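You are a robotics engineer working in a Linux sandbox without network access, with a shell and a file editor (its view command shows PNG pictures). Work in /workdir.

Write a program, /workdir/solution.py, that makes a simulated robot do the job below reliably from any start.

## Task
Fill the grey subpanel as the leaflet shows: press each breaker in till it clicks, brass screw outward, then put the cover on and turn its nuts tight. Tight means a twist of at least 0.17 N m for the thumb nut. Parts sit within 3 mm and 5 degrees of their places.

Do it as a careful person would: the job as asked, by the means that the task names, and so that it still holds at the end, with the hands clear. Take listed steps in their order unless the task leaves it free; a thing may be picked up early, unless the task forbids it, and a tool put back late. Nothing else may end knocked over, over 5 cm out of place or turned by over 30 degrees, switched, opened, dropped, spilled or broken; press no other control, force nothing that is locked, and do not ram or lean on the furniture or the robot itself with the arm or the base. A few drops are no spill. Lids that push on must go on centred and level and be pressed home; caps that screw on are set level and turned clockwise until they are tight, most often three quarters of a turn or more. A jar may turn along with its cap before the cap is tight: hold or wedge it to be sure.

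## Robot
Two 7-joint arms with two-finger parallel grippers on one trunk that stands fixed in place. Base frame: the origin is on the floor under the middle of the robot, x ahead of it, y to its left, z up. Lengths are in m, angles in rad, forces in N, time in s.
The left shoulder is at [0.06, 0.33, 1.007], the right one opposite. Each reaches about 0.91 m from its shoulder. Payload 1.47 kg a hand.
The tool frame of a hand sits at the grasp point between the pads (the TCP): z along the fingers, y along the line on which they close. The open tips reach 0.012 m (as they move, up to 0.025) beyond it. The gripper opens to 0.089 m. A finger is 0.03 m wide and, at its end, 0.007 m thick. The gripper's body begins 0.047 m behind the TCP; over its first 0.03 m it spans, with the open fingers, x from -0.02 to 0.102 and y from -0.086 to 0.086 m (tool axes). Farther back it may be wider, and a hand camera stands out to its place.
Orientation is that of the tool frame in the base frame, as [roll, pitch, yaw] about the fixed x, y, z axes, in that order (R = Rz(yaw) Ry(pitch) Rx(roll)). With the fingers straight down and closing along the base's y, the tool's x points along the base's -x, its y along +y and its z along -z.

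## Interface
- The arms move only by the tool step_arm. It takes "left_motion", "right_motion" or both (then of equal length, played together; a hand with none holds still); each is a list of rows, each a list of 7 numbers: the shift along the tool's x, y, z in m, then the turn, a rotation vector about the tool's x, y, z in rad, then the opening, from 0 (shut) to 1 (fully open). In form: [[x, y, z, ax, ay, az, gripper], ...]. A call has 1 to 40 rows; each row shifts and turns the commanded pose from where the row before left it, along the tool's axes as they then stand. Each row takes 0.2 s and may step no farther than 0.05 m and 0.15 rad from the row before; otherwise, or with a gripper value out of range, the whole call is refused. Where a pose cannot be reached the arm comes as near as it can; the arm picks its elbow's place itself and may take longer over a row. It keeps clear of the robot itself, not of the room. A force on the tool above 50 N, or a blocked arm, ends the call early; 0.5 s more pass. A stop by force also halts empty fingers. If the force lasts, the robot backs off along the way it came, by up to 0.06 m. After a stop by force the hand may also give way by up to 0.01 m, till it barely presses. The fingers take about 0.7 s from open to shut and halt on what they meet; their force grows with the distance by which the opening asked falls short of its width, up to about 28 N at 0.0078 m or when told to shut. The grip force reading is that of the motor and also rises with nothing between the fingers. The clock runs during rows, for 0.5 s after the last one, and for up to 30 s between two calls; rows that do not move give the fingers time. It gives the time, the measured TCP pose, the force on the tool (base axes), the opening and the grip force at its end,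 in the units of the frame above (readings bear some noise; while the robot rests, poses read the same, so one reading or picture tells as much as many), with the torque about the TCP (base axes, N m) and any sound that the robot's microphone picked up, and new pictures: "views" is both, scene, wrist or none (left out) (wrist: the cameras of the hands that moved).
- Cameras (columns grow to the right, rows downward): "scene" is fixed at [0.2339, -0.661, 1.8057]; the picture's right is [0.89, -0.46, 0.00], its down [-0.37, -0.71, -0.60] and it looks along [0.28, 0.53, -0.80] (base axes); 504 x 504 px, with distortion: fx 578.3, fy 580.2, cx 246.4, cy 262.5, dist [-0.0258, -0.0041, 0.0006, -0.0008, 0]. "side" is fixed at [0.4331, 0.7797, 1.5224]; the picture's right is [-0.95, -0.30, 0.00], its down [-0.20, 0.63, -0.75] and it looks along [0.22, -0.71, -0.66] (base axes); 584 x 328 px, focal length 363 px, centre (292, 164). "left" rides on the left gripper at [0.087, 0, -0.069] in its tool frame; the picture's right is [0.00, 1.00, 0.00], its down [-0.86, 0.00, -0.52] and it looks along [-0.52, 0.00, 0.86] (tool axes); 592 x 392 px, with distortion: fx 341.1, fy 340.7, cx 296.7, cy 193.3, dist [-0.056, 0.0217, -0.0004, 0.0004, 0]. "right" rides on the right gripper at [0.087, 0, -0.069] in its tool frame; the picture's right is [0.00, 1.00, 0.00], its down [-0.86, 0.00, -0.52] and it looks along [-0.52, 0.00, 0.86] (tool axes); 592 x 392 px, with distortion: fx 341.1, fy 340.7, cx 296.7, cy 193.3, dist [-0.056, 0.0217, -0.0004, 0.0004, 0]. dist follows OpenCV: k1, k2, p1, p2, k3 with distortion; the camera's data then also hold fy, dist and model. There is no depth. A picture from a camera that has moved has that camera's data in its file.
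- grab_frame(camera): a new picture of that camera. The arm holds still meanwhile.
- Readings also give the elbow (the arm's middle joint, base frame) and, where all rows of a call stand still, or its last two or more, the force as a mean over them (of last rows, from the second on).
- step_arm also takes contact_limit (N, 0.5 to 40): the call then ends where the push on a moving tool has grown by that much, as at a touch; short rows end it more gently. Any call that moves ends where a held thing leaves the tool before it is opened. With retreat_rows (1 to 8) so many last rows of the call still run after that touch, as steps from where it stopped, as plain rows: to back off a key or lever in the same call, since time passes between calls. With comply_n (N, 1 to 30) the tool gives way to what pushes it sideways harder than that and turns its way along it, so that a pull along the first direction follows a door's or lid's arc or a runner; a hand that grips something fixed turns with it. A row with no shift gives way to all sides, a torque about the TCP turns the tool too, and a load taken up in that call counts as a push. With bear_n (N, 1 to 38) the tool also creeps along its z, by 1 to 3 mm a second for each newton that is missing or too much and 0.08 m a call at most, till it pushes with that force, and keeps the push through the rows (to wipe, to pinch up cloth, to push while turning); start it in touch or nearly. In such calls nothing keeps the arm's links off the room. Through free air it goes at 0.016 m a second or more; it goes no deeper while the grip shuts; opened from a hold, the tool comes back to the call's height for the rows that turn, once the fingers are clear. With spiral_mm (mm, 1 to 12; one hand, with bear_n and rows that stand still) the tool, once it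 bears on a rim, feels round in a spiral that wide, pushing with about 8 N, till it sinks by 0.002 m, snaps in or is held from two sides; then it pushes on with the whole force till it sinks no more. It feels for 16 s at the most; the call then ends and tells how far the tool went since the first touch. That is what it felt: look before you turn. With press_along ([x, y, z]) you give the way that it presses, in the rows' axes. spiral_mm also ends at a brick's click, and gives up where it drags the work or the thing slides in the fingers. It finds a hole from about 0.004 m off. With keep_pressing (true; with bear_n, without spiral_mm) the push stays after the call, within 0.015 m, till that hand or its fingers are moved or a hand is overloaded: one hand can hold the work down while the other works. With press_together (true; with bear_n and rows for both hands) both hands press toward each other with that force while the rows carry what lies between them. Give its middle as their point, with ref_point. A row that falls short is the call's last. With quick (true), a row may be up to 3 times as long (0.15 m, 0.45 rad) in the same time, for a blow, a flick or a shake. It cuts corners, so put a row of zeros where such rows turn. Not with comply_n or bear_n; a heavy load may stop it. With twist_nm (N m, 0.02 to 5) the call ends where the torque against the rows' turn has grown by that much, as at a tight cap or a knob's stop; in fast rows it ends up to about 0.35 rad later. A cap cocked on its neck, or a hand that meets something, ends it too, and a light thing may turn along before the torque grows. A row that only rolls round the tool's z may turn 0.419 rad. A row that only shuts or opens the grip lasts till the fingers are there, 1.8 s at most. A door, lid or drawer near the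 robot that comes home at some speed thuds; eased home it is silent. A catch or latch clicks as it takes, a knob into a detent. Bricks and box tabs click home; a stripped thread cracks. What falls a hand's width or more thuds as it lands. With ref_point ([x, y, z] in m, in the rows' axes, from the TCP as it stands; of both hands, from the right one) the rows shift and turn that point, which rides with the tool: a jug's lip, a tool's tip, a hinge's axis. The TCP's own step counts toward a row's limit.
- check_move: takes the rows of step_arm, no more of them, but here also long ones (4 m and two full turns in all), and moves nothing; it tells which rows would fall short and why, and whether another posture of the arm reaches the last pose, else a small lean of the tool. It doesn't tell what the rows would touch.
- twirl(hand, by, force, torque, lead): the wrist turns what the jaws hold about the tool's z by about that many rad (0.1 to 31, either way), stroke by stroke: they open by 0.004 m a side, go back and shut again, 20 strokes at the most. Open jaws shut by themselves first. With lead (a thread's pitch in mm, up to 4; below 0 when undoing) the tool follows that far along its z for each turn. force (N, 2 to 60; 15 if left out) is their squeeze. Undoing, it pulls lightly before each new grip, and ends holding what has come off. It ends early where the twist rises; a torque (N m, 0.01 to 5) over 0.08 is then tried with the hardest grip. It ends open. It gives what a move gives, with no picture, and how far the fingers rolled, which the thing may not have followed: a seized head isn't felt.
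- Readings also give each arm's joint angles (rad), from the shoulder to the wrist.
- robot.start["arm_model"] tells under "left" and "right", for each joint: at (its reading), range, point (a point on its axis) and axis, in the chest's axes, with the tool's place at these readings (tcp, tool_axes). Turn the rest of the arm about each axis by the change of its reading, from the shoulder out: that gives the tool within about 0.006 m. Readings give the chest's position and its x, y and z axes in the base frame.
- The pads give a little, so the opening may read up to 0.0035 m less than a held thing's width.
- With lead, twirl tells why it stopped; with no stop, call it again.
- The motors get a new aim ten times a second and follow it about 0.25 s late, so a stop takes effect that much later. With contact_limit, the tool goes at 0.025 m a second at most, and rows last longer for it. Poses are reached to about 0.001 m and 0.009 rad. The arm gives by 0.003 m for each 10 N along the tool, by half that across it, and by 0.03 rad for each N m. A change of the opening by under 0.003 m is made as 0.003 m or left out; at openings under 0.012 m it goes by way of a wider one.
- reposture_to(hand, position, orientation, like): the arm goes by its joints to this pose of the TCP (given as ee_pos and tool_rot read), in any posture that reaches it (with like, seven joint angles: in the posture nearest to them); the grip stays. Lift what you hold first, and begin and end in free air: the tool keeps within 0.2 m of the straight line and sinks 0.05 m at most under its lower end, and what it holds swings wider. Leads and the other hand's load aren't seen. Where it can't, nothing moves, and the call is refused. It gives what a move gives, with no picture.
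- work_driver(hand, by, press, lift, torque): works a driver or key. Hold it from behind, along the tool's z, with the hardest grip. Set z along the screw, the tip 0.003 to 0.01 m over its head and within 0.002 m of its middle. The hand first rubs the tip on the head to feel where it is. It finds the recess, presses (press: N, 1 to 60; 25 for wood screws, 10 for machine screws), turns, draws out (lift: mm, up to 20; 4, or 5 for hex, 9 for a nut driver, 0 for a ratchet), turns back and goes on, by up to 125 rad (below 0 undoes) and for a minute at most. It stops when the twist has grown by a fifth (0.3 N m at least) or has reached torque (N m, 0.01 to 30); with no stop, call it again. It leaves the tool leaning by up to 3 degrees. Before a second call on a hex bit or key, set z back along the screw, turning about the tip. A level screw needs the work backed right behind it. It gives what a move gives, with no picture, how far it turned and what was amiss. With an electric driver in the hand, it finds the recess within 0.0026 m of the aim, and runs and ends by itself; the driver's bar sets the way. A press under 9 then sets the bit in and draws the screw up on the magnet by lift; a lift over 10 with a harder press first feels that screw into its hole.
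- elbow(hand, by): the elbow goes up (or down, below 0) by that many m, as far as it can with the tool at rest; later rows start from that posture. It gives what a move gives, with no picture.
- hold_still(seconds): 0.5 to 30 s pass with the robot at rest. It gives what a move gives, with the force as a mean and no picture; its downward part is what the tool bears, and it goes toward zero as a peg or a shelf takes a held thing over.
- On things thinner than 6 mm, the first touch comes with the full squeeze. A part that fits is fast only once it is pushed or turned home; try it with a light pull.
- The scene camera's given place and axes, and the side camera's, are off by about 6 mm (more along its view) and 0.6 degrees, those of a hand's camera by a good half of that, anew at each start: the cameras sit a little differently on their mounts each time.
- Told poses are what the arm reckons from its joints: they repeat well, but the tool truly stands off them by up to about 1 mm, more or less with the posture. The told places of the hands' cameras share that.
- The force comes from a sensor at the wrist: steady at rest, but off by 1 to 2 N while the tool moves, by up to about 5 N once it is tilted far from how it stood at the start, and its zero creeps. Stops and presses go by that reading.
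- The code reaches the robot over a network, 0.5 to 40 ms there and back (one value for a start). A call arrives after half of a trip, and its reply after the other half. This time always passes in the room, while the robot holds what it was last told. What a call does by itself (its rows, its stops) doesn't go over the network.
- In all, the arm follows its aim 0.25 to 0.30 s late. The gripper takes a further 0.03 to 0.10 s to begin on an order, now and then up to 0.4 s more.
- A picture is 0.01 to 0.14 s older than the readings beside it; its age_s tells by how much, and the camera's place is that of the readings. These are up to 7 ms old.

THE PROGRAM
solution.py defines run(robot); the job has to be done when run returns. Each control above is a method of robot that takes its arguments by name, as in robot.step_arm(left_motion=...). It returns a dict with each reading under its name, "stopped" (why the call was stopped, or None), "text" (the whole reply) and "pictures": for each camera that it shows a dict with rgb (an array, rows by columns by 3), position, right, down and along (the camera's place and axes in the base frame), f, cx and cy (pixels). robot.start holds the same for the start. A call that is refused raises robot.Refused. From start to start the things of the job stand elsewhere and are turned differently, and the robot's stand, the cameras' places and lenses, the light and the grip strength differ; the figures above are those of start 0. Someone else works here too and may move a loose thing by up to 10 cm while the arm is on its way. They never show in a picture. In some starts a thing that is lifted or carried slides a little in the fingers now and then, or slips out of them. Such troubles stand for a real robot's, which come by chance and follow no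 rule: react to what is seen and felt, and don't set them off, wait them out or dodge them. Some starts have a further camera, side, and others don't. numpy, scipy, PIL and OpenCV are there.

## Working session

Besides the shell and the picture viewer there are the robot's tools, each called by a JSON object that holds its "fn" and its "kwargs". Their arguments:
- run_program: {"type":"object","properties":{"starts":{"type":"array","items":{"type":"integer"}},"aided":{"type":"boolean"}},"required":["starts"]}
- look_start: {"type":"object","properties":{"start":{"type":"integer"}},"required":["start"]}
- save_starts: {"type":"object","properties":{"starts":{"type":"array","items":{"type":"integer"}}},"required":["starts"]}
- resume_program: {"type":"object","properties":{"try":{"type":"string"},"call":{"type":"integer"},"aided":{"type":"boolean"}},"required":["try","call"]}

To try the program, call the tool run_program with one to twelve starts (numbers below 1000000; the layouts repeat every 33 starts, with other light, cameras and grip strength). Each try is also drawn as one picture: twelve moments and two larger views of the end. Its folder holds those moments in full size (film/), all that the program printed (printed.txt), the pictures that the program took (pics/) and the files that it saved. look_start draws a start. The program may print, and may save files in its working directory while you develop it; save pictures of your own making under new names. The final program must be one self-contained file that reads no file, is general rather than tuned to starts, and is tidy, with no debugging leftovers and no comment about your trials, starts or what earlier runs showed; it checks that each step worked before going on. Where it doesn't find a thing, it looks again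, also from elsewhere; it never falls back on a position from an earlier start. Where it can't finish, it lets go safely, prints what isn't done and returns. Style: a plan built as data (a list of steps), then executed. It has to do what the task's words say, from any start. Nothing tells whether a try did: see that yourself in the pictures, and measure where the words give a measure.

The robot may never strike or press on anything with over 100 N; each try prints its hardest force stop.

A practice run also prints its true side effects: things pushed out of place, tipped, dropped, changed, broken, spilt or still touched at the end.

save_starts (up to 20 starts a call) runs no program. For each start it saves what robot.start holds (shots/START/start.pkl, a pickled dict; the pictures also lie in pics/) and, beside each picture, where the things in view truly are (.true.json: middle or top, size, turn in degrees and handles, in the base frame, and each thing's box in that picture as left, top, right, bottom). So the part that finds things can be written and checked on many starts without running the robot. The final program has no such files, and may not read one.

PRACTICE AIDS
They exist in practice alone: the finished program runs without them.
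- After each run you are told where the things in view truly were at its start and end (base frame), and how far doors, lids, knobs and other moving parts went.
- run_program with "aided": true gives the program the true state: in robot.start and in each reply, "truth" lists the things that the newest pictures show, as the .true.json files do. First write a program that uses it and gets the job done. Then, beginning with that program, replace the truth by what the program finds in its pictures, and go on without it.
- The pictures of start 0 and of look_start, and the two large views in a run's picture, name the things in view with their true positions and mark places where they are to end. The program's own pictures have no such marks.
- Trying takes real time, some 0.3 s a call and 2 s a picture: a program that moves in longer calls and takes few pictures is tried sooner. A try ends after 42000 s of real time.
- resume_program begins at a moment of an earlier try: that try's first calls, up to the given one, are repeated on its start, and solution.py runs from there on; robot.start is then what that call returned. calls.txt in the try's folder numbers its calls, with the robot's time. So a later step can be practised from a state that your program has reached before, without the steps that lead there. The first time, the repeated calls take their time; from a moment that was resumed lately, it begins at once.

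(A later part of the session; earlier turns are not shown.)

```bash
cd /workdir && cat src/c_scene.py
```

```text
# ---------------------------------------------------------------- what is where

BENCH_HEIGHT = 0.74
BENCH = grid(np.arange(0.48, 0.9, 0.006), np.arange(-0.55, 0.55, 0.006))
BATTENS = 0.014

# The share of a thing's edges that the pictures must confirm.
SURE, FOUND, FOLLOWED = 0.7, 0.6, 0.5


class Setback(Exception):
    """Something went wrong in a way that a new look and a new attempt may put right."""


class Scene:
    """The panel and the parts, as far as the pictures have shown them."""

    def __init__(self, stock):
        self.stock, self.things, self.lost = stock, [], {}
        self.level = BENCH_HEIGHT
        self.panel, self.datums = None, {}
        self.chance = np.random.default_rng(0)

    def others(self, thing):
        return [other for other in self.things if other is not thing]

    def loose(self, kind=None):
        return [thing for thing in self.things if not (thing.fitted or thing.held) and kind in (None, thing.kind)]

    def missing(self):
        return self.stock - Counter(thing.kind for thing in self.things)

    def forget(self, thing):
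        if thing in self.things:
            self.things.remove(thing)
            self.lost[thing.kind] = thing

    def on_panel(self, thing):
        return (np.abs(place(inv(self.panel.pose), thing.centre)[:2]) < PANEL_HALF).all()

    def terrain(self, without=None, tipping=UPRIGHT):
        return Terrain(self.level, self.others(without), tipping)

    # The panel

    def find_panel(self, views):
        """Search the bench for the panel, then make sure that it is not whole slots off."""
        spots = np.c_[BENCH, np.full(len(BENCH), self.level)][::5]
        rough = search("panel", *lying("panel", [UPRIGHT], spots, views), views, LEVEL, keep=15)
        if not rough:
            raise Setback("the panel is not to be seen")
        poses = np.array([rough[0].pose @ shift(0, slots * PITCH * MM, 0) @ spin(Z, turn)
                          for slots, turn in grid(np.arange(-5, 6), (0, 180))])
        found = search("panel", poses[:, :3, :3], place(poses, SHAPES["panel"].centre[None])[:, 0], views, LEVEL)
        self.panel = best_of(found[:4] + rough[:1], views, (), LEVEL)
        self.panel.fitted = True
        self.things, self.datums = [self.panel], {}

    def calibrate(self, views):
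        """Fit one camera's mount and the panel together. The panel then gives the bench's height."""
        refine(self.panel, views, give=LEVEL, reaches=(14, 12, 10, 8, 7, 6, 5, 4, 3, 2, 1.5), mounts=[views[0].mount])
        if not self.datums:
            twin = Thing("panel", self.panel.pose @ spin(Z, 180))
            self.panel.pose = best_of([self.panel, twin], views, (), LEVEL).pose
        if evidence(self.panel, views)[0] < 0.74:
            raise Setback("the pictures of the panel do not agree")
        self.datums[views[0].camera] = self.panel.pose
        self.level = np.mean([datum[2, 3] for datum in self.datums.values()])

    def sight_panel(self, view):
        """Take the panel and what is fitted to it as this view shows them, which cancels the arm's own error."""
        back = self.datums[view.camera] @ inv(self.panel.pose)
        riders = [thing for thing in self.others(self.panel) if thing.fitted]
        for thing in (self.panel, *riders):
            thing.pose = back @ thing.pose
        refine(self.panel, [view], self.things, FIXED, reaches=(5, 3.5, 2.5, 1.5), riders=riders)

    def sight_cover(self, view):
        """See where the cover lies within its play on the studs."""
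        cover = next(thing for thing in self.things if thing.kind == "cover")
        seat, cover.fitted = inv(self.panel.pose) @ cover.pose, False
        self.sight_panel(view)
        cover.pose, cover.fitted = self.panel.pose @ seat, True
        refine(cover, [view], self.things, FLAT * [1, 1, 0.1, 0.1, 0.1, 1], reaches=(3, 2, 1.5))

    # Known things

    def follow(self, thing, views, give=FLAT):
        """Fit a thing anew near where it was. Tells whether it is still there."""
        others = self.others(thing)
        best = fit_near(thing, views, others, give)
        there = trust(best, views, others) > FOLLOWED and not crowded(best, others)
        if there:
            thing.pose = best.pose
        return there

    def follow_held(self, thing, view):
        """A held thing sits as it did, give or take a little, unless the picture clearly says that it slid."""
        others, axes = self.others(thing), (view.tool @ spin(Y, -GAZE_LEAN))[:3, :3]
        refine(thing, [view], others, HELD, axes)
        slid = fit_near(thing, [view], others, SLIDING, axes)
        gain = fit_score(slid, [view], others) - fit_score(thing, [view], others)
        if gain > 8 and trust(slid, [view], others) > FOLLOWED:
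            thing.pose = slid.pose

    def review(self, views):
        """Bring the loose things in view up to date, and forget those that are gone."""
        for thing in self.loose():
            edges, _, seen = evidence(thing, views, self.others(thing))
            if seen > 0.2 and edges < SURE and not self.follow(thing, views) and edges < FOLLOWED:
                self.forget(thing)

    # Missing things

    def discover(self, views, spots, thorough):
        """Look for the missing things over these spots: upright, and if thorough then in any pose."""
        ways = [self.standing, self.toppled, self.where_lost, self.tumbled] if thorough else [self.standing]
        for kind in self.missing():
            wanted = 0
            while self.missing()[kind] not in (0, wanted):
                wanted = self.missing()[kind]
                guesses = [guess for way in ways for guess in self.guesses(kind, views, *way(kind, spots, views))]
                for _, guess, least in sorted(guesses, key=lambda guess: -guess[0]):
                    if self.missing()[kind] and self.credible(guess, views, least):
                        self.things.append(guess)

    def guesses(self, kind, views, turns, centres, give):
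        """The best poses near these, either way round, each with its score and the trust that it needs.

        One that lies flat is likelier than one that leans. The label's lettering mimics edges, so it is searched apart.
        """
        free = ~inside(centres, [thing for thing in self.things if thing.shape.radius < 0.1], 3 * MM)
        for zone in (free & ~self.over_label(centres), free & self.over_label(centres)):
            for guess in search(kind, turns[zone], centres[zone], views, give)[:4 * self.missing()[kind] + 2]:
                if crowded(guess, self.things):
                    continue
                turn = spin(X, 180) if guess.shape.round else spin(Z, 180)
                twin = Thing(kind, guess.pose @ shift(guess.shape.centre) @ turn @ shift(-guess.shape.centre))
                best = best_of([guess, twin], views, self.things, give)
                least = SURE if give is FREE or self.over_label(best.centre[None])[0] else FOUND
                yield fit_score(best, views, self.things) * (0.85 if give is FREE else 1), best, least

    def over_label(self, points):
        within = np.zeros(len(points), bool)
        for cover in (thing for thing in self.things if thing.kind == "cover"):
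            local = place(inv(cover.pose), points)[:, :2] / MM
            within |= ((local > LABEL.min(0)[:2] - 14) & (local < LABEL.max(0)[:2] + 14)).all(1)
        return within

    def credible(self, thing, views, least):
        """Whether more pictures than one bear a thing out, and it neither floats nor lies within another."""
        if crowded(thing, self.things) or trust(thing, views, self.things) < least:
            return False
        trusts = [trust(thing, [view], self.things) for view in views]
        points = thing.points
        gap = (points[:, 2] - self.terrain().height(points, 4)).min() - (BATTENS + 0.006) * (thing.kind == "cover")
        sunk = inside(points, self.things, -3 * MM) | (points[:, 2] < self.level - 3 * MM)
        return np.sort(trusts)[-min(2, np.count_nonzero(trusts))] > FOLLOWED and gap < 0.004 and sunk.mean() < 0.03

    def ground(self, spots):
        """The spots, each at the height of the bench or of the panel or cover there."""
        return np.c_[spots, Terrain(self.level, [t for t in self.things if t.shape.radius > 0.1]).height(spots, 2)]

    def standing(self, kind, spots, views):
        spots = self.ground(spots)
        if kind == "cover":
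            return *lying(kind, [UPRIGHT], spots[::5] + BATTENS * Z, views), LEVEL
        if kind == "nut":
            studs = [place(self.panel.pose, (STUDS + (RIM + COVER_THICK + z) * Z) * MM) for z in (0, 3, 6)]
            spots = np.vstack([spots, *studs])
        return *lying(kind, [UPRIGHT], spots, views), FLAT

    def toppled(self, kind, spots, views):
        return *lying(kind, TOPPLED[kind], self.ground(spots), views), FLAT

    def where_lost(self, kind, spots, views):
        if kind not in self.lost:
            return *NOWHERE, FREE
        spread = np.repeat([0.01 + 0.25 * SHAPES[kind].radius, 0.35], 3)
        return *around(self.lost[kind], spread, count=30000), FREE

    def tumbled(self, kind, spots, views):
        if kind == "cover":
            return *NOWHERE, FREE
        shape = SHAPES[kind]
        heights = np.arange(0.008, 0.14, 0.006)
        centres = np.c_[np.repeat(spots, len(heights), 0), np.tile(heights + self.level, len(spots))]
        centres = centres[centres[:, 2] < self.terrain().height(centres, int(shape.radius / MM)) + shape.radius]
        centres = centres[colour_votes(kind, centres, views) > 0]
        centres = centres[~inside(centres, self.things, 0.2 * shape.radius)]
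        centres = centres[np.argsort(-colour_votes(kind, centres, views))[:1500]]
        if not len(centres):
            return *NOWHERE, FREE
        count = 20000 if shape.round else 250000
        turns = Rotation.random(count, random_state=self.chance).as_matrix()
        return turns, centres[(len(centres) * self.chance.random(count) ** 2).astype(int)], FREE


def trust(thing, views, others):
    edges, colours, seen = evidence(thing, views, others)
    return min(edges, colours + 0.25) if seen > 0.1 else 0


def inside(points, things, margin=2 * MM):
    within = np.zeros(len(points), bool)
    for thing in things:
        near = norm(points - thing.centre, axis=1) < thing.shape.radius
        within[near] |= thing.depth(points[near]) > -margin
    return within


def crowded(thing, others):
    return inside(thing.centre[None], [other for other in others if other.kind != "panel"])[0]
```

```bash
cd /workdir && cat src/d_arm.py src/e_planner.py
```

```text
# ---------------------------------------------------------------- the arms

HEADROOM = 0.1
EASY_POSTURE = np.array([19, -17, -29, 124, -9, 72, -5])


class Arm:
    """One arm. The robot takes only relative rows, so aim keeps track of where they have led."""

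    def __init__(self, robot, name, scene):
        self.robot, self.name, self.scene = robot, name, scene
        self.side = 1 if name == "left" else -1
        self.shoulder = np.array([0.06, 0.33 * self.side, 1.007])
        self.park = leaning(0, 0)
        self.park[:3, 3] = 0.45, 0.42 * self.side, 1.02
        self.partner, self.parked = None, False
        self.mount, self.middle = np.eye(4), np.eye(4)
        self.load = self.hold = self.load_width = None
        self.sounds = []
        self.read(robot.start)
        self.aim, self.opening = self.pose, self.width

    def read(self, reply):
        self.pose = shift(reply[self.name + "_ee_pos"])
        self.pose[:3, :3] = Rotation.from_euler("xyz", reply[self.name + "_tool_rot"]).as_matrix()
        self.pose = self.pose @ self.middle
        self.force = np.array(reply[self.name + "_wrist_force"])
        self.moment = np.array(reply[self.name + "_moment"])
        self.width = reply[self.name + "_grip_width"]
        self.joints = np.degrees(reply[self.name + "_joint angles"])
        self.stopped = reply.get("stopped")
        if self.stopped:
            self.aim = self.pose
        if reply.get("heard"):
            self.sounds.append(str(reply["heard"]))
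        if self.load:
            self.load.pose = self.pose @ inv(self.hold)
            if self.load_width and (abs(self.width - self.load_width) > 4 * MM or "left the tool" in str(self.stopped)):
                self.load_width = None
                raise Setback(f"the {self.load.kind} slipped from the fingers")

    def twist(self, point):
        """The torque against turning clockwise about the vertical through a point."""
        return (self.moment + np.cross(self.pose[:3, 3] - point, self.force))[2]

    def centre_on_pads(self, views):
        """From now on, reckon poses from the middle between the pads as the camera sees it."""
        trim = shift(0, np.median([off_centre(view) for view in views]), 0)
        self.middle, self.pose, self.aim = self.middle @ trim, self.pose @ trim, self.aim @ trim

    def take(self, thing, hold):
        self.load, self.hold, self.load_width = thing, hold, self.width
        thing.held = True

    def release(self):
        thing, self.load = self.load, None
        thing.held = False
        return thing

    # Reach

    def slack(self, poses):
        """How much farther the arm could stretch at these tool poses."""
        along = poses[..., :3, 2]
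        wrist = poses[..., :3, 3] - 0.247 * along - self.shoulder
        return 0.649 - np.hypot((wrist * along).sum(-1), norm(np.cross(wrist, along), axis=-1) - 0.076)

    def winding(self, poses, near=0):
        """The bearing of the wrist from the shoulder, and the tool's turn about the vertical beyond it."""
        wrist = poses[..., :3, 3] - 0.247 * poses[..., :3, 2] - self.shoulder
        bearing = np.degrees(np.arctan2(wrist[..., 1], wrist[..., 0]))
        turn = np.degrees(np.arctan2(poses[..., 1, 0] + poses[..., 0, 1], poses[..., 0, 0] - poses[..., 1, 1]))
        return bearing, near + (turn - bearing - near + 180) % 360 - 180

    def strain(self, poses):
        """How awkward these tool poses are for the arm; endless where it cannot come to them from above."""
        slack = np.minimum(self.slack(poses), self.slack(up(poses, 0.08)) + 0.004)
        winding, lean = np.abs(self.winding(poses)[1]), 180 - tilt(poses)
        poor_view = ((poses[..., 2, 0] - 0.4) / 0.3) ** 2
        across = ((0.02 - self.side * (poses[..., 1, 3] - 0.247 * poses[..., 1, 2])).clip(0) / 0.08) ** 2
        cost = ((0.035 - slack).clip(0) / 0.02) ** 3 + (lean / 46) ** 6 + (winding / 150) ** 4 + poor_view + across
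        return np.where((slack > 0.004) & (slack < 0.36) & (winding < 160) & (lean < 58), cost, np.inf)

    def within_reach(self, pose, margin):
        outward = (pose[:3, 3] - 0.247 * pose[:3, 2] - self.shoulder) * [1, 1, 0]
        return shift(min(0, self.slack(pose) - margin) * outward / norm(outward)) @ pose

    def aloft(self, pose):
        """The pose, raised if need be until the hand and its load pass over everything on the bench."""
        points = list(hand_points(round(self.width / MM)))
        if self.load:
            points.append(place(inv(self.hold), self.load.shape.corners))
        return up(pose, max(0, self.scene.level + HEADROOM - place(pose, np.vstack(points))[:, 2].min()))

    def path(self, start, goal, step, turn):
        """Poses from start to goal that turn the way the wrist allows and keep an upright load upright."""
        wound = abs(self.winding(start)[1]) > 162
        sweep = sum(self.winding(goal)) - sum(self.winding(start, self.joints[6] * self.side * wound))
        rest = np.degrees(offset(start, spin(Z, -sweep) @ goal)[3:])
        way = goal[:3, 3] - start[:3, 3]
        count = int(max(1, np.ceil(norm(way) / step), np.ceil((abs(sweep) + norm(rest)) / turn)))
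        for part in np.arange(1, count) / count:
            pose = spin(Z, part * sweep) @ spin(rest, part) @ start
            pose[:3, 3] = start[:3, 3] + part * way
            yield self.within_reach(pose, min(0.01, self.slack(start), self.slack(goal)))
        yield goal

    def route(self, start, goal, step=0.03, turn=7.5):
        """Poses that lead straight up from start, and over everything to a pose above the goal."""
        first, last = self.aloft(start), self.aloft(goal)
        return [*self.line(start, first, step), *map(self.aloft, self.path(first, last, step, turn))]

    @staticmethod
    def line(start, goal, step, turn=4):
        way = offset(start, goal)
        count = int(np.ceil(max(norm(way[:3]) / step, np.degrees(norm(way[3:])) / turn) - 1e-6))
        return [nudge(start, way * (k + 1) / count, start[:3, 3]) for k in range(count)]

    def rows(self, poses):
        told = [pose @ inv(self.middle) for pose in (self.aim, *poses)]
        steps = [offset(np.eye(4), inv(a) @ b) for a, b in itertools.pairwise(told)]
        return [[*map(float, step), float(min(1, self.opening / FULLY_OPEN))] for step in steps]

    def can_visit(self, *goals):
        """Whether the robot itself finds that the arm can come down on these poses in turn."""
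        self.get_ready()
        poses = [self.aim]
        for goal in goals:
            poses += [*self.route(poses[-1], goal, step=0.2, turn=30), goal]
        try:
            reply = self.robot.check_move(**{self.name + "_motion": self.rows(poses[1:])})
        except self.robot.Refused:
            return False
        return not reply.get(self.name + " hand would fall short")

    # Motion

    def follow(self, poses, still=0, **options):
        """Play one row for each pose. Gives the reason if the robot stopped early."""
        poses = [*poses, *[[self.aim, *poses][-1]] * still]
        self.stopped, self.parked = None, False
        while poses and not self.stopped:
            rows = self.rows(poses[:40])
            self.aim, poses = poses[:40][-1], poses[40:]
            self.read(self.robot.step_arm(**{self.name + "_motion": rows}, **options))
        return self.stopped

    def move(self, goal, step=0.02, **options):
        return self.follow(self.line(self.aim, goal, step), **options)

    def touch(self, goal, limit, step=0.005):
        """Go toward the goal until the push on the tool has grown by limit. Tells whether it has."""
        return bool(self.move(goal, step, contact_limit=limit))

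    def grip(self, opening):
        self.opening = opening
        self.follow([], still=1)

    def settle(self, goal, within, points=np.zeros((1, 3))):
        """Trim the arm's landing error until these points of the tool are where the goal has them."""
        for attempt in range(7):
            if norm((place(goal, points) - place(self.pose, points)) * [1, 1, 0.3], axis=1).max() < within:
                break
            self.aim = nudge(goal, -offset(self.pose, goal) * (0.55 if attempt else 0.9), goal[:3, 3])
            if self.move(goal, step=0.01):
                return
        self.aim = goal

    def rise(self):
        self.move(self.aloft(self.aim))

    def fly(self, goal):
        if self.follow(self.route(self.aim, goal), still=1):
            raise Setback(f"the {self.name} arm was stopped: {self.stopped}")
        return close(self.pose, self.aim, 0.008, 4)

    def travel(self, goal, opening=None, exactly=True):
        """Go through free air to the goal, or to the lowest safe height above it."""
        self.get_ready()
        if opening is not None and opening != self.opening:
            self.rise()
            self.opening = opening
        if self.fly(goal):
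            return
        goal, self.aim = self.aim, self.pose
        if exactly and not (self.reposture(up(goal, 0.06)) and self.fly(goal)):
            self.aim = self.pose
            raise Setback(f"the {self.name} arm fell short")

    def reposture(self, goal):
        """Go by the joints to a pose, in an easy posture. Tells whether the arm got there."""
        turn = Rotation.from_matrix(goal[:3, :3]).as_euler("xyz").tolist()
        like = np.r_[EASY_POSTURE[:6], self.winding(goal)[1] * self.side]
        try:
            self.read(self.robot.reposture_to(hand=self.name, position=goal[:3, 3].tolist(), orientation=turn,
                                              like=np.radians(like).tolist()))
        except self.robot.Refused:
            return False
        self.aim = self.pose
        return close(self.pose, goal, 0.02, 6)

    def wound_up(self):
        return (np.abs(self.joints - EASY_POSTURE)[[0, 2, 4]] > (100, 70, 120)).any()

    def stand_by(self):
        """Wait out of the other arm's way, and unwind there if need be."""
        if not self.parked:
            wound_up, arrived = self.wound_up(), self.fly(self.park)
            self.aim = self.aim if arrived else self.pose
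            if not self.load and (wound_up or not arrived):
                self.reposture(self.park)
        self.parked = True

    def get_ready(self):
        self.partner.stand_by()
        if self.wound_up() and not self.load:
            self.stand_by()

    # Sight

    def look(self):
        """Stand still for a row, so that the picture and the readings belong together."""
        reply = self.robot.step_arm(**{self.name + "_motion": self.rows([self.aim])}, views="wrist")
        self.read(reply)
        return View(reply["pictures"][self.name], self.mount, self.pose, self.width, self.name)

    def look_at(self, point, turn, lean, distance):
        """Look at a point, from a heading that is counted outward from the line from the shoulder."""
        bearing = np.degrees(np.arctan2(*(point - self.shoulder)[1::-1]))
        pose = leaning(bearing + turn * self.side, lean)
        pose = shift(point - place(pose, CAMERA + distance * GAZE)) @ pose
        self.travel(self.within_reach(pose, 0.02), FULLY_OPEN, exactly=False)
        return self.look()


def leaning(turn, lean):
    """The tool pointing down, its camera side toward the heading turn and the wrist leaning back from that."""
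    return spin(Z, turn) @ spin(Y, -lean) @ DOWN


def pinch(point, turn, lean, width):
    """The tool pose that has the low corner of the pads at a point."""
    pose = leaning(turn, lean)
    return shift(np.array(point) - place(pose, [-PAD_HALF, 0, tip(width)])) @ pose


# ---------------------------------------------------------------- choosing grasps and places

GRASP = np.dtype([("hold", float, (4, 4)), ("width", float), ("opening", float), ("cost", float)])
MARGIN = 2 * MM
LET_GO = 6 * MM
BENCH_DROP = 0.012
NUT_OPENING = 0.035
PAD = grid(np.arange(-14.25, 15, 1.5), 0, np.arange(-41.25, 0, 1.5)) * MM


def grips(kind):
    """Where a kind may be gripped: points between the pads, closing axes, width, spare opening and penalty."""
    across, lengthwise, upended = [UPRIGHT], [spin(Z, 90)], [spin(X, 90)]
    if kind == "cover":
        return [([(0, 0, 24)], lengthwise, 12, 20, 0)]
    if kind == "nut":
        return [([(0, 0, 10)], [spin(Z, turn) for turn in range(0, 180, 10)], 22, 14, 0)]
    width = POLES[kind] * PITCH - 0.5
    return [(grid((-5, 0, 5), 0, 57), across, width, 9, 0), (grid((-20, 0, 20), 0, 38), across, width, 9, 1),
            ([(0, 0, 38)], lengthwise, 76, 10, 3), ([(0, 0, 60)], lengthwise, 40, 9, 3),
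            ([(-11, 0, 32.1)], upended, NOSE_TOP, 10, 3), (grid((-2, 8, 18), 0, 72), across, width - 12.1, 9, 3)]


@cache
def all_grasps(kind):
    ways = []
    for points, axes, width, spare, penalty in grips(kind):
        for point, axis, turn, lean in itertools.product(points, axes, (0, 180), range(-180, 180, 5)):
            hold = shift(np.array(point) * MM) @ axis @ leaning(turn, lean) @ shift(0, 0, 0.012 - tip(width * MM))
            ways += [(hold, width * MM, (width + spare) * MM, penalty),
                     (hold, width * MM, (width + 0.55 * spare) * MM, penalty + 1)]
    return np.array(ways, GRASP)


def looseness(thing, way):
    """How poorly a grasp holds, by how much of the pads bears and how far that is from the thing's middle."""
    firm, costs = {"nut": 50, "cover": 250}.get(thing.kind, 450), []
    for side in (-1, 1):
        points = place(way["hold"], PAD + [0, side * (way["width"] / 2 - MM), tip(way["width"])])
        points = points[thing.shape.depth(points) > 0]
        if len(points) < 4:
            return np.inf
        lever = (thing.pose[:3, :3] @ (points.mean(0) - thing.shape.centre))[:2]
        costs.append(np.sqrt(max(1, firm / (2.25 * len(points)))) * (1.5 + norm(lever) / 0.02) - 1.5)
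    return max(costs)


def grasps(thing, scene):
    """The ways to take a thing as it lies, each as deep as its surroundings allow.

    Where the closing axis slopes, the hand comes in at that slope, so the clearance is found in a tipped frame.
    """
    ways = all_grasps(thing.kind)
    tools = thing.pose @ ways["hold"]
    from_above = (tools[:, 2, 2] < -0.5) & (np.abs(tools[:, 2, 1]) < 0.6)
    ways, tools = ways[from_above], tools[from_above]
    slopes = np.round(upward(tools) * 12) / 12
    for slope in np.unique(slopes, axis=0):
        which = (slopes == slope).all(1)
        axis = np.cross(slope, Z)
        tipping = nudge(UPRIGHT, np.r_[0, 0, 0, axis * np.arctan(norm(axis)) / max(norm(axis), 1e-9)], thing.centre)
        terrain = scene.terrain(tipping=tipping)
        for _ in range(3):
            short = MARGIN - terrain.room(tipping @ tools[which], ways["opening"][which])
            tools[which, :3, 3] += upward(tools[which]) * short.clip(min=0)[:, None] / norm(slope)
        ways["cost"][which] += np.where(short < MARGIN / 2, (norm(axis) / 0.35) ** 2, np.inf)
    ways["hold"] = inv(thing.pose) @ tools
    ways = ways[scene.terrain(thing).room(tools, ways["width"]) > 0]
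    return priced(ways, ways["cost"] + [looseness(thing, way) for way in ways])


@cache
def free_grasps(kind, attitude):
    """The grasps of a kind that lies alone in one of its attitudes (0 is upright)."""
    scene = Scene(Counter())
    scene.things = [Thing(kind, resting(kind, attitude, (0.7, 0), 0, scene.level))]
    return grasps(scene.things[0], scene)


def resting(kind, attitude, spot, turn, level):
    shape, pose = SHAPES[kind], spin(Z, turn) @ [UPRIGHT, *TOPPLED[kind]][attitude]
    middle = place(pose, shape.centre)
    return shift(spot[0] - middle[0], spot[1] - middle[1], level - place(pose, shape.corners)[:, 2].min()) @ pose


def landing(arm, ways, pose, terrain, drop=0, most=40):
    """The costs of these grasps with their thing at a pose. The fingers may let go up to drop above it."""
    tools = pose @ ways["hold"]
    costs = ways["cost"] + arm.strain(tools)
    best = np.argsort(costs)[:min(most, np.isfinite(costs).sum())]
    short = (MARGIN / 2 - terrain.room(tools[best], ways["width"][best] + LET_GO)).clip(min=0)
    total = np.full(len(ways), np.inf)
    total[best] = np.where(short <= drop + MARGIN / 2, costs[best] + short / max(drop, MARGIN), np.inf)
    return total


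def priced(ways, costs):
    ways = ways[np.isfinite(costs)]
    ways["cost"] = costs[np.isfinite(costs)]
    return ways


@dataclass
class Hop:
    """One carry: which arm takes which thing how, and where to."""
    cost: float
    arm: Arm
    thing: Thing
    grasp: np.void
    goal: np.ndarray
    final: bool


class Planner:
    def __init__(self, scene, arms):
        self.scene, self.arms = scene, arms
        self.chance = np.random.default_rng(0)
        self.doubt = 0
        self.worktop = self.battens = None

    def note_worktop(self):
        """Things may be set down among where they first stood, but not on the cover's battens."""
        self.worktop = Delaunay(np.vstack([place(t.pose, t.shape.corners)[:, :2] for t in self.scene.things]))
        self.battens = Thing("cover", self.scene.loose("cover")[0].pose)

    def takes(self, thing):
        """For each arm, the ways it can take a thing. Doubt after setbacks makes it try other ways."""
        ways = grasps(thing, self.scene)
        costs = ways["cost"] + self.doubt * self.chance.random(len(ways))
        return {arm: priced(ways, costs + arm.strain(thing.pose @ ways["hold"])) for arm in self.arms}

    def direct(self, thing, takes, seats, drop):
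        terrain = self.scene.terrain(thing)
        for (arm, ways), seat in itertools.product(takes.items(), seats):
            costs = landing(arm, ways, seat, terrain, drop, most=400 // len(seats) + 20)
            yield from (Hop(costs[k], arm, thing, ways[k], seat, True) for k in np.argsort(costs)[:3])

    def spots(self, thing, attitude, count):
        """Free places on the bench for a thing, with room for the fingers around it."""
        terrain = Terrain(self.scene.level, [self.battens, *self.scene.others(thing)])
        places = BENCH[terrain.bare(BENCH, 25) & (self.worktop.find_simplex(BENCH) >= 0)]
        found = [self.battens.pose] * (thing.kind == "cover" and norm(thing.centre - self.battens.centre) > 0.005)
        for spot in self.chance.permutation(np.tile(places, (4, 1))):
            pose = resting(thing.kind, attitude, spot, self.chance.uniform(0, 360), self.scene.level)
            points = place(pose, thing.shape.points[::5])
            if terrain.bare(points, 18).all() and (self.worktop.find_simplex(points[:, :2]) >= 0).all():
                found.append(pose)
            if len(found) == count:
                break
        return found

    def staged(self, thing, takes, seats, drop, away_from=None):
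        """Hops to the bench, rated also by how well the thing could go on from there to a seat or to its feet."""
        terrain = self.scene.terrain(thing)
        upright = tilt(thing.pose) < 45
        for attitude in range(1 if upright else 1 + len(TOPPLED[thing.kind])):
            onward, ways = {}, free_grasps(thing.kind, attitude)
            for arm in self.arms:
                if attitude:
                    costs = ways["cost"] + 8 + ((180 - tilt(ways["hold"])) / 30) ** 4
                else:
                    costs = np.min([ways["cost"] + np.inf] + [landing(arm, ways, seat, terrain, drop, 400)
                                                             for seat in seats[::4]], 0)
                onward[arm] = priced(ways, costs)
            for spot in self.spots(thing, attitude, 150 if attitude else 500):
                if away_from and norm(spot[:3, 3] - away_from.pose[:3, 3]) < 0.13:
                    continue
                later = min(landing(arm, onward[arm], spot, terrain, most=12).min(initial=40) for arm in self.arms)
                later = min(later, 40 if attitude else 20) + norm(spot[:3, 3] - thing.pose[:3, 3])
                for arm, ways in takes.items():
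                    if len(ways):
                        costs = landing(arm, ways, spot, terrain, BENCH_DROP, most=12)
                        yield Hop(costs.min() + later + 3, arm, thing, ways[costs.argmin()], spot, False)

    def next_hop(self, things, seats, drop):
        """Straight to a seat if that is easy, else by way of the bench, else a neighbour is set aside first."""
        takes = {thing: self.takes(thing) for thing in things}
        hop = self.first_feasible(h for t in things for h in self.direct(t, takes[t], seats, drop))
        if not hop or hop.cost > 5:
            easiest = sorted(things, key=lambda t: min(ways["cost"].min(initial=99) for ways in takes[t].values()))
            hops = [h for t in easiest[:2] for h in self.staged(t, takes[t], seats, drop)]
            hop = self.first_feasible(hops + [hop] * bool(hop))
        for other in sorted(self.scene.loose(), key=lambda other: norm(other.centre - things[0].centre)):
            if not hop and other not in things and other.kind != "cover" and norm(other.centre - things[0].centre) < 0.12:
                hop = self.first_feasible(self.staged(other, self.takes(other), [], 0, away_from=things[0]))
        if not hop:
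            raise Setback(f"there is no way to take the {things[0].kind}")
        return hop

    @staticmethod
    def first_feasible(hops):
        for hop in sorted((hop for hop in hops if np.isfinite(hop.cost)), key=lambda hop: hop.cost)[:25]:
            if hop.arm.can_visit(hop.thing.pose @ hop.grasp["hold"], hop.goal @ hop.grasp["hold"]):
                return hop
        return None

    def resting_place(self, arm):
        """Where an arm can best set down what it holds."""
        thing, terrain = arm.load, self.scene.terrain(arm.load)
        way = np.array([(arm.hold, arm.width, arm.width, 0)], GRASP)
        options = [(landing(arm, way, spot, terrain, BENCH_DROP)[0] + 5 * bool(attitude), spot)
                   for attitude in range(1 + len(TOPPLED[thing.kind])) for spot in self.spots(thing, attitude, 200)]
        cost, spot = min(options, key=lambda option: option[0], default=(np.inf, None))
        if np.isinf(cost):
            raise Setback(f"there is nowhere to set the {thing.kind} down")
        return spot

    def pressing(self, thing, arms):
        """The arm, and the pose of its shut fingers in a thing's frame, for pressing on it (beside a toggle)."""
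        places, top = ((0,), NUT_TOP) if thing.kind == "nut" else ((-2, -6, -10, -13), NOSE_TOP)
        ways = grid(places, range(0, 360, 10), range(12, 40, 3))
        holds = np.array([pinch((x * MM, 0, top * MM), turn, lean, 0) for x, turn, lean in ways])
        tools = thing.pose @ holds
        base = np.where(self.scene.terrain().room(tools, 0) > -0.3 * MM, np.abs(ways[:, 0]) / 6, np.inf)
        costs = np.array([base + arm.strain(tools) + np.abs(arm.winding(tools)[1]) / 90 for arm in arms])
        costs += np.arange(len(arms))[:, None] + self.doubt * self.chance.random(costs.shape)
        if np.isinf(costs.min()):
            raise Setback(f"the {thing.kind} is out of reach")
        which, way = np.unravel_index(costs.argmin(), costs.shape)
        return arms[which], holds[way]

    def strokes(self, nut, seat):
        """The arm, its hold on a nut, and the widest clockwise sweep of headings in which it can turn it."""
        terrain, options = self.scene.terrain(nut), []
        for arm, lean in itertools.product(self.arms, range(10, 40, 3)):
            hold = pinch((-0.0025 / np.tan(np.radians(lean)), 0, 0.003), 0, lean, 0.022)
            turns = np.arange(100, -101, -5) + arm.winding(seat @ hold)[0] - np.degrees(offset(UPRIGHT, seat)[5])
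            tools = np.array([seat @ spin(Z, turn) @ hold for turn in turns])
            fine = (arm.strain(tools) < 3) & (arm.slack(tools) > 0.015) & (terrain.room(tools, NUT_OPENING) > MM)
            for ok, run in itertools.groupby(zip(fine, turns), key=lambda pair: pair[0]):
                sweep = [turn for _, turn in run]
                options += [(len(sweep) - lean / 4, arm, hold, sweep)] * int(ok and len(sweep) > 6)
        if not options:
            raise Setback("the nut is out of reach")
        return max(options, key=lambda option: option[0])[1:]
```

```bash
cd /workdir && cat src/f_job.py
```

```text
# ---------------------------------------------------------------- the job

ATTEMPTS = 12
SNUG, TIGHT, TIGHT_ENOUGH = 0.12, 0.26, 0.19   # N m
HARDEST_PRESS = 45   # N
NEAR, FAR = -1, 1

# Views as point (x, y to the arm's side), turn, lean and distance; and as turn and lean about one point.
OVERVIEW = [((0.62, 0.33), 0, 31, 0.36), ((0.76, 0.33), 0, 31, 0.36),
            ((0.70, 0.15), 15, 31, 0.36), ((0.62, 0.08), 5, 31, 0.33)]
ROUND_PANEL = [(-32, 31), (-67, 28), (0, 46), (48, 33), (0, 14)]
ROUND_THING = [(-65, 8), (0, 48), (60, 8)]


@dataclass(frozen=True)
class Fit:
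    """How a kind goes onto its seat. Heights are above the seat."""
    gates: tuple     # heights at which it is lined up anew
    within: float    # how exactly
    home: float      # a touch below this height means that it is on
    drop: float      # the fingers may let go this high where they have no room
    push: float      # N
    pace: float      # the length of a row on the way down
    groping: tuple   # how far it is moved aside, along x and y, after a snag


FITS = {kind: Fit((0.054, 0.014), 0.45 * MM, 0.003, 0.027, 4, 0.005, (1.3 * MM, 0.7 * MM)) for kind in POLES}
FITS.update(cover=Fit((0.022,), 0.6 * MM, 0.002, 0, 7, 0.004, (0.9 * MM, 0.9 * MM)),
            nut=Fit((0.016,), 0.4 * MM, 0.014, 0, 2, 0.001, (1.1 * MM, 1.1 * MM)))
GROPING = np.array([(0, 0), (0, 0), (1, 0), (-1, 0), (0, 1), (0, -1), (1, 1), (-1, -1), (1, -1), (-1, 1), (2, 0), (-2, 0)])


@dataclass(frozen=True, eq=False)
class Step:
    words: str
    action: str
    kind: str = None
    seat: np.ndarray = None   # in the panel's frame


def breaker_step(kind, row, slot):
    """Slots count from the cable gland's end; a two-pole breaker also takes the next one."""
    seat = shift(row * 39.3 * MM, (5 - slot - POLES[kind] / 2) * PITCH * MM, 11.3 * MM) @ spin(Z, 90 - 90 * row)
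    return Step(f"press the {kind} breaker into slot {slot} of the {'far' if row == FAR else 'near'} row",
                "fit_breaker", kind, seat)


LEAFLET = [("main", NEAR, 1),
           ("double", FAR, 3), ("double", FAR, 7),
           ("red", FAR, 2), ("red", FAR, 6), ("red", NEAR, 4), ("red", NEAR, 3),
           ("blue", FAR, 1), ("blue", NEAR, 7), ("blue", NEAR, 5), ("blue", NEAR, 8),
           ("white", FAR, 5), ("white", NEAR, 6)]

PLAN = [Step("find the panel", "find_panel"),
        Step("find the parts", "find_parts"),
        *(breaker_step(*entry) for entry in LEAFLET),
        Step("put the cover on", "fit_cover", "cover", shift(0, 0, RIM * MM)),
        *(Step(f"turn nut {k + 1} tight", "fit_nut", "nut", shift((stud + (RIM + COVER_THICK) * Z) * MM))
          for k, stud in enumerate(STUDS))]


class Job:
    def __init__(self, robot):
        self.scene = Scene(Counter(step.kind for step in PLAN if step.kind))
        self.arms = left, right = [Arm(robot, name, self.scene) for name in ("left", "right")]
        left.partner, right.partner = right, left
        self.planner = Planner(self.scene, self.arms)
        self.views, self.focus, self.attempt = [], None, 0

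    def carry_out(self, step):
        """Try a step until it has worked. Tells whether it has."""
        for self.attempt in range(ATTEMPTS):
            self.planner.doubt = 0.7 * max(0, self.attempt - 1)
            try:
                if self.attempt and step.kind:
                    self.recover()
                getattr(self, step.action)(step)
                return True
            except Setback as setback:
                print(f"{step.words}: {setback}")
        return False

    def finish(self):
        """Set down whatever is still held and take the hands clear."""
        for action, arm in itertools.product((self.empty, self.empty, Arm.stand_by), self.arms):
            try:
                action(arm)
            except Setback as setback:
                print(f"clearing up: {setback}")

    def handy(self, point):
        """The arms, the one that is handier for a point first."""
        return sorted(self.arms, key=lambda arm: norm(arm.shoulder - point) + 0.05 * arm.parked)

    # Looking

    def elsewhere(self, spread):
        """An offset that makes each new attempt look from somewhere else."""
        return self.planner.chance.uniform(-1, 1, np.shape(spread)) * spread * (self.attempt > 1)

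    def overview(self, arm):
        return [arm.look_at(np.array([x, y * arm.side, self.scene.level]) + self.elsewhere([0.04, 0.06, 0]),
                            turn + self.elsewhere(30), lean, distance) for (x, y), turn, lean, distance in OVERVIEW]

    def look_round(self, arm, point, angles, distance):
        return [arm.look_at(point, turn + self.elsewhere(15), lean, distance) for turn, lean in angles]

    def find_panel(self, step):
        self.views = []
        for arm in self.arms:
            arm.mount[:] = np.eye(4)
            views = self.overview(arm)
            if arm is self.arms[0]:
                self.scene.find_panel(views)
            self.views += views
            views = views + self.look_round(arm, self.scene.panel.pose[:3, 3], ROUND_PANEL, 0.25)
            self.scene.calibrate(views[2:])
            arm.centre_on_pads(views)

    def find_parts(self, step):
        if self.attempt:
            self.views = [view for arm in self.arms for view in self.overview(arm)]
        self.scene.discover(self.views, BENCH, thorough=self.attempt > 2)
        if self.scene.missing():
            raise Setback(f"not yet seen: {dict(self.scene.missing())}")
        self.planner.note_worktop()

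    def examine(self, point, distance, radius):
        views = self.look_round(self.handy(point)[0], point, ROUND_THING, distance)
        self.scene.review(views)
        self.scene.discover(views, BENCH[norm(BENCH - point[:2], axis=1) < radius], thorough=True)

    def recover(self):
        """Empty the hands and see how things now lie: where the setback was, and if need be everywhere."""
        for arm in self.arms:
            self.empty(arm)
        known = list(self.scene.things)
        if self.focus is not None:
            self.examine(self.focus, 0.26, 0.15)
        if self.scene.missing() or self.attempt % 3 == 0:
            views = [view for arm in sorted(self.arms, key=lambda arm: arm.parked) for view in self.overview(arm)]
            self.scene.review(views)
            self.scene.discover(views, BENCH, thorough=True)
        for thing in self.scene.loose():
            if thing not in known and thing in self.scene.things and thing.kind != "cover":
                self.scene.forget(thing)
                self.examine(thing.centre, 0.19, 0.025)

    # Carrying

    def seat(self, step):
        return self.scene.panel.pose @ step.seat

    def seated(self, step, distance, degrees):
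        """The loose thing of a step's kind that sits on its seat, if any."""
        for thing in self.scene.loose(step.kind):
            miss = offset(thing.pose, self.seat(step), thing.shape.centre)
            if thing.shape.round:
                miss[2:] = max(0, -miss[2] - (STUD_TOP - RIM - COVER_THICK) * MM), np.radians(tilt(thing.pose)), 0, 0
            if norm(miss[:3]) < distance and norm(miss[3:]) < np.radians(degrees):
                return thing
        return None

    def pick(self, hop):
        arm, thing, hold = hop.arm, hop.thing, hop.grasp["hold"].copy()
        self.focus = thing.centre
        planned = {other: other.pose for other in self.scene.loose() if norm(other.centre - thing.centre) < 0.1}
        goal = thing.pose @ hold
        height = (arm.aloft(goal) - goal)[2, 3]
        arm.travel(drawn_back(goal, height), hop.grasp["opening"])
        if height > 0.07 and arm.touch(drawn_back(goal, 0.06), 6):
            raise Setback("the hand met something")
        view = arm.look()
        if evidence(thing, [view], self.scene.others(thing))[2] > 0.1 and not self.scene.follow(thing, [view]):
            self.scene.forget(thing)
        self.scene.review([view])
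        if any(other not in self.scene.things or norm(place(pose, other.shape.centre) - other.centre) > 0.005
               or (not other.shape.round and not close(pose, other.pose, 0.01, 5)) for other, pose in planned.items()):
            raise Setback("things do not lie as they did")
        if thing.shape.round:
            thing.pose = shift(thing.centre - place(planned[thing], thing.shape.centre)) @ planned[thing]
        goal = thing.pose @ hold
        arm.settle(drawn_back(goal, (arm.pose - goal)[2, 3]), 0.8 * MM)
        if arm.touch(goal, 4):
            if (arm.pose - goal)[2, 3] > 0.003:
                raise Setback("the fingers met something")
            arm.move(drawn_back(arm.pose, 1.5 * MM))
        else:
            arm.settle(goal, 0.6 * MM)
        arm.grip(0)
        if not -0.004 < arm.width - hop.grasp["width"] < 0.002:
            self.scene.forget(thing)
            raise Setback(f"the fingers did not close on the {thing.kind}")
        error = offset(UPRIGHT, inv(goal) @ arm.pose) * [1, 0, 1, 0, 1, 0]
        arm.take(thing, hold @ nudge(UPRIGHT, error, np.zeros(3)))
        if arm.move(up(arm.aim, 0.03), step=0.008):
            raise Setback(f"the {thing.kind} did not come up")

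    def inspect(self, arm):
        """Take a picture and see in it how the load now sits between the fingers."""
        view = arm.look()
        self.scene.follow_held(arm.load, view)
        arm.hold = inv(arm.load.pose) @ arm.pose
        return view

    def let_go(self, arm):
        thing = arm.release()
        arm.grip(arm.width + LET_GO)
        arm.move(drawn_back(arm.aim, (arm.aloft(arm.aim) - arm.aim)[2, 3]))
        return thing

    def set_down(self, arm, goal):
        self.focus = place(goal, arm.load.shape.centre)
        arm.travel(goal @ arm.hold)
        self.scene.review([self.inspect(arm)])
        arm.settle(arm.aloft(goal @ arm.hold), MM)
        if arm.touch(up(goal @ arm.hold, -0.006), 3 + 4 * (arm.load.kind == "cover")):
            if (arm.load.pose - goal)[2, 3] > 0.03:
                raise Setback(f"something is in the way of the {arm.load.kind}")
        thing = self.let_go(arm)
        thing.pose = goal
        view = arm.look()
        if not self.scene.follow(thing, [view]) or evidence(thing, [view], self.scene.others(thing))[0] < SURE - 0.05:
            self.scene.forget(thing)
            raise Setback(f"the {thing.kind} did not stay where it was put")

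    def empty(self, arm):
        """Set down what a hand holds, or note where it was lost; or free what the fingers have only shut on."""
        if arm.load:
            arm.load_width = None
            arm.grip(0)
            arm.load_width = arm.width
        if arm.load and arm.width > 0.003:
            self.set_down(arm, self.planner.resting_place(arm))
        elif arm.load:
            thing = arm.release()
            self.focus = np.r_[thing.centre[:2], self.scene.level + 0.03]
            self.scene.forget(thing)
        elif arm.opening == 0 and arm.width > 0.003:
            arm.grip(arm.width + LET_GO)

    def fetch(self, step):
        """Get a thing for a step into a hand that can take it to its seat. Gives the arm and that seat."""
        for _ in range(8):
            strays = [thing for thing in self.scene.loose() if self.scene.on_panel(thing)]
            things = strays[:1] or self.scene.loose(step.kind)
            if not things:
                raise Setback(f"no {step.kind} is to be seen")
            turns = range(0, 360, 15) if things[0].shape.round else [0]
            seats = [self.seat(step) @ spin(Z, turn) for turn in turns if things[0].kind == step.kind]
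            hop = self.planner.next_hop(things, seats, FITS[step.kind].drop)
            seat = inv(self.scene.panel.pose) @ hop.goal
            self.pick(hop)
            if hop.final:
                return hop.arm, seat
            self.set_down(hop.arm, hop.goal)
        raise Setback(f"the {step.kind} will not come to hand")

    def caught(self, arm):
        """Whether the load resists a small push to either side, as a nut does once it is over its stud."""
        start, pushes = arm.aim, []
        for side in (-1, 1):
            arm.follow([start @ shift(0, side * 0.003, 0)], still=2)
            pushes.append(arm.force @ start[:3, 1])
        arm.follow([start], still=1)
        return pushes[0] - pushes[1] > 3

    def lower(self, arm, seat):
        """Bring the load down onto a seat of the panel, lining it up at each gate and after each snag."""
        thing, fit, snags = arm.load, FITS[arm.load.kind], 0
        self.focus = place(self.scene.panel.pose @ seat, thing.shape.centre)
        arm.travel(self.scene.panel.pose @ seat @ arm.hold)
        for _ in range(2 * len(GROPING)):
            self.scene.sight_panel(self.inspect(arm))
            goal = self.scene.panel.pose @ shift(*GROPING[snags] * fit.groping, 0) @ seat
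            if thing.shape.round:
                goal = goal @ spin(Z, np.degrees(offset(goal, thing.pose)[5]))
            goal = goal @ arm.hold
            height = (arm.pose - goal)[2, 3]
            floor = MARGIN - self.scene.terrain(thing).room(goal[None], arm.width + LET_GO)[0]
            if floor > max(fit.drop + 0.006, fit.home):
                raise Setback(f"the fingers have no room to put the {thing.kind} down")
            arm.settle(up(goal, height), fit.within, place(inv(arm.hold), thing.shape.corners))
            lowest = floor if floor > fit.home else -0.006
            if height < lowest + 0.003:
                return
            gate = max((gate for gate in fit.gates if floor + 0.004 < gate < height - 0.004), default=lowest)
            touched = arm.touch(up(goal, gate), fit.push, fit.pace)
            if thing.shape.round:
                if touched and self.caught(arm):
                    return
            elif (arm.pose - goal)[2, 3] < max(fit.home, floor + (0.002 if touched else -0.004)):
                return
            if touched or gate < 0:
                snags += 1
                if snags == len(GROPING):
                    break
                arm.move(up(arm.pose, max(0.005, fit.home - (arm.pose - goal)[2, 3])))
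        raise Setback(f"the {thing.kind} does not go down onto its seat")

    def bring(self, step, distance, degrees):
        """See to it that a thing sits on a step's seat, and give that thing."""
        if not self.seated(step, distance, degrees):
            arm, seat = self.fetch(step)
            self.lower(arm, seat)
            thing = self.let_go(arm)
            thing.pose = up(self.seat(step), 0.0065 * thing.shape.round)
            view = arm.look()
            self.scene.sight_panel(view)
            there = self.scene.follow(thing, [view], FLAT if thing.shape.round else FREE)
            if not there or not self.seated(step, distance, degrees):
                self.scene.forget(thing)
                raise Setback(f"the {thing.kind} does not sit on its seat")
        return self.seated(step, distance, degrees)

    def feel_for(self, step, thing):
        """Touch a seated thing's top with shut fingers. Gives the arm, and by how much the top is too high."""
        thing.pose = self.seat(step)
        arm, hold = self.planner.pressing(thing, self.handy(thing.centre))
        arm.travel(self.seat(step) @ hold, 0)
        self.scene.sight_panel(arm.look())
        goal = self.seat(step) @ hold
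        arm.move(up(goal, 0.014))
        arm.settle(up(goal, 0.014), 0.7 * MM)
        arm.touch(up(goal, -0.008), 3)
        return arm, (arm.pose - goal)[2, 3]

    # The steps

    def fit_breaker(self, step):
        thing = self.bring(step, 0.003, 3.5)
        arm, proud = self.feel_for(step, thing)
        if abs(proud) > 0.004:
            self.scene.forget(thing)
            raise Setback("the fingers did not find the breaker where it should be")
        if not self.press(arm):
            self.scene.forget(thing)
            raise Setback("the breaker did not click")
        thing.pose, thing.fitted = up(self.seat(step), -1.1 * MM), True

    def press(self, arm):
        """Push down by steps, giving way to the side. Tells whether there was a snap."""
        start, rest, arm.sounds = arm.aim, arm.force, []
        outward = (start[:3, 3] - arm.shoulder) * [1, 1, 0]
        for deeper in [0.005] * 7 + [0.003]:
            push = arm.force - rest
            if "snap" in " ".join(arm.sounds) or push[2] > HARDEST_PRESS - 5:
                break
            if arm.follow([shift(push * [0.0002, 0.0002, 0] - deeper * (Z + 0.2 * outward / norm(outward))) @ arm.aim]):
                break
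        arm.move(up(start, 0.01), step=0.01)
        return "snap" in " ".join(arm.sounds)

    def fit_cover(self, step):
        cover = self.bring(step, 0.002, 1)
        cover.pose, cover.fitted = self.seat(step), True

    def fit_nut(self, step):
        middle = place(self.scene.panel.pose, RIM * MM * Z)
        self.scene.sight_cover(self.handy(middle)[0].look_at(middle, 0, GAZE_LEAN, 0.26))
        nut = self.bring(step, 0.003, 15)
        self.screw_down(step, nut)
        if abs(self.feel_for(step, nut)[1]) > 0.003:
            self.scene.forget(nut)
            raise Setback("the nut is not down on the cover")
        nut.pose, nut.fitted = self.seat(step), True

    def screw_down(self, step, nut):
        """Turn a nut clockwise, stroke by stroke: briskly until it is snug, then by feel until twice found tight."""
        arm, hold, sweep = self.planner.strokes(nut, self.seat(step))
        arm.travel(self.seat(step) @ spin(Z, sweep[len(sweep) // 2]) @ hold, NUT_OPENING)
        self.scene.sight_panel(arm.look())
        seat = up(self.seat(step), MM)

        def arc(first, last, degrees, sink=0):
            parts = np.linspace(0, 1, int(abs(last - first) / degrees) + 2)
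            return [up(seat, -sink * part) @ spin(Z, first + part * (last - first)) @ hold for part in parts]

        start = seat @ spin(Z, sweep[0]) @ hold
        arm.travel(start)
        if arm.touch(start, 5):
            raise Setback("the fingers met something")
        snug, tight = False, 0
        for _ in range(4 + int(10 * 360 / (sweep[0] - sweep[-1]))):
            arm.settle(start, 0.8 * MM)
            rest = arm.twist(seat[:3, 3])
            arm.grip(0)
            if abs(arm.width - 0.021) > 0.003:
                self.scene.forget(nut)
                raise Setback("the nut is not between the fingers")
            if snug:
                twist = self.wrench(arm, arc(sweep[0], sweep[-1], 4)[1:16], seat[:3, 3], rest)
                snug, tight = twist > SNUG, tight + (twist > TIGHT_ENOUGH)
            else:
                snug = arm.follow(arc(sweep[0], sweep[-1], 8.4, 0.0015)[1:], twist_nm=SNUG)
                arm.grip(NUT_OPENING)
            if tight == 2:
                return
            reached = min(sweep, key=lambda turn: norm(offset(arm.pose, seat @ spin(Z, turn) @ hold)[3:]))
            arm.follow(arc(reached, sweep[0], 22), still=1, quick=True)
        self.scene.forget(nut)
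        raise Setback("the nut does not come tight")

    @staticmethod
    def wrench(arm, poses, axis, rest):
        """Turn on by small steps until the nut is tight, and let go. Gives the greatest twist, less the sensor's drift."""
        twists = [0]
        for pose in poses:
            if max(twists) < TIGHT and not arm.follow([pose], still=1):
                twists.append(arm.twist(axis) - rest)
        arm.grip(NUT_OPENING)
        return max(twists - np.linspace(0, arm.twist(axis) - rest, len(twists)))


def run(robot):
    job = Job(robot)
    undone = list(itertools.dropwhile(job.carry_out, PLAN))
    job.finish()
    print("Not done: " + "; ".join(step.words for step in undone) if undone else "The subpanel is filled and closed.")
```

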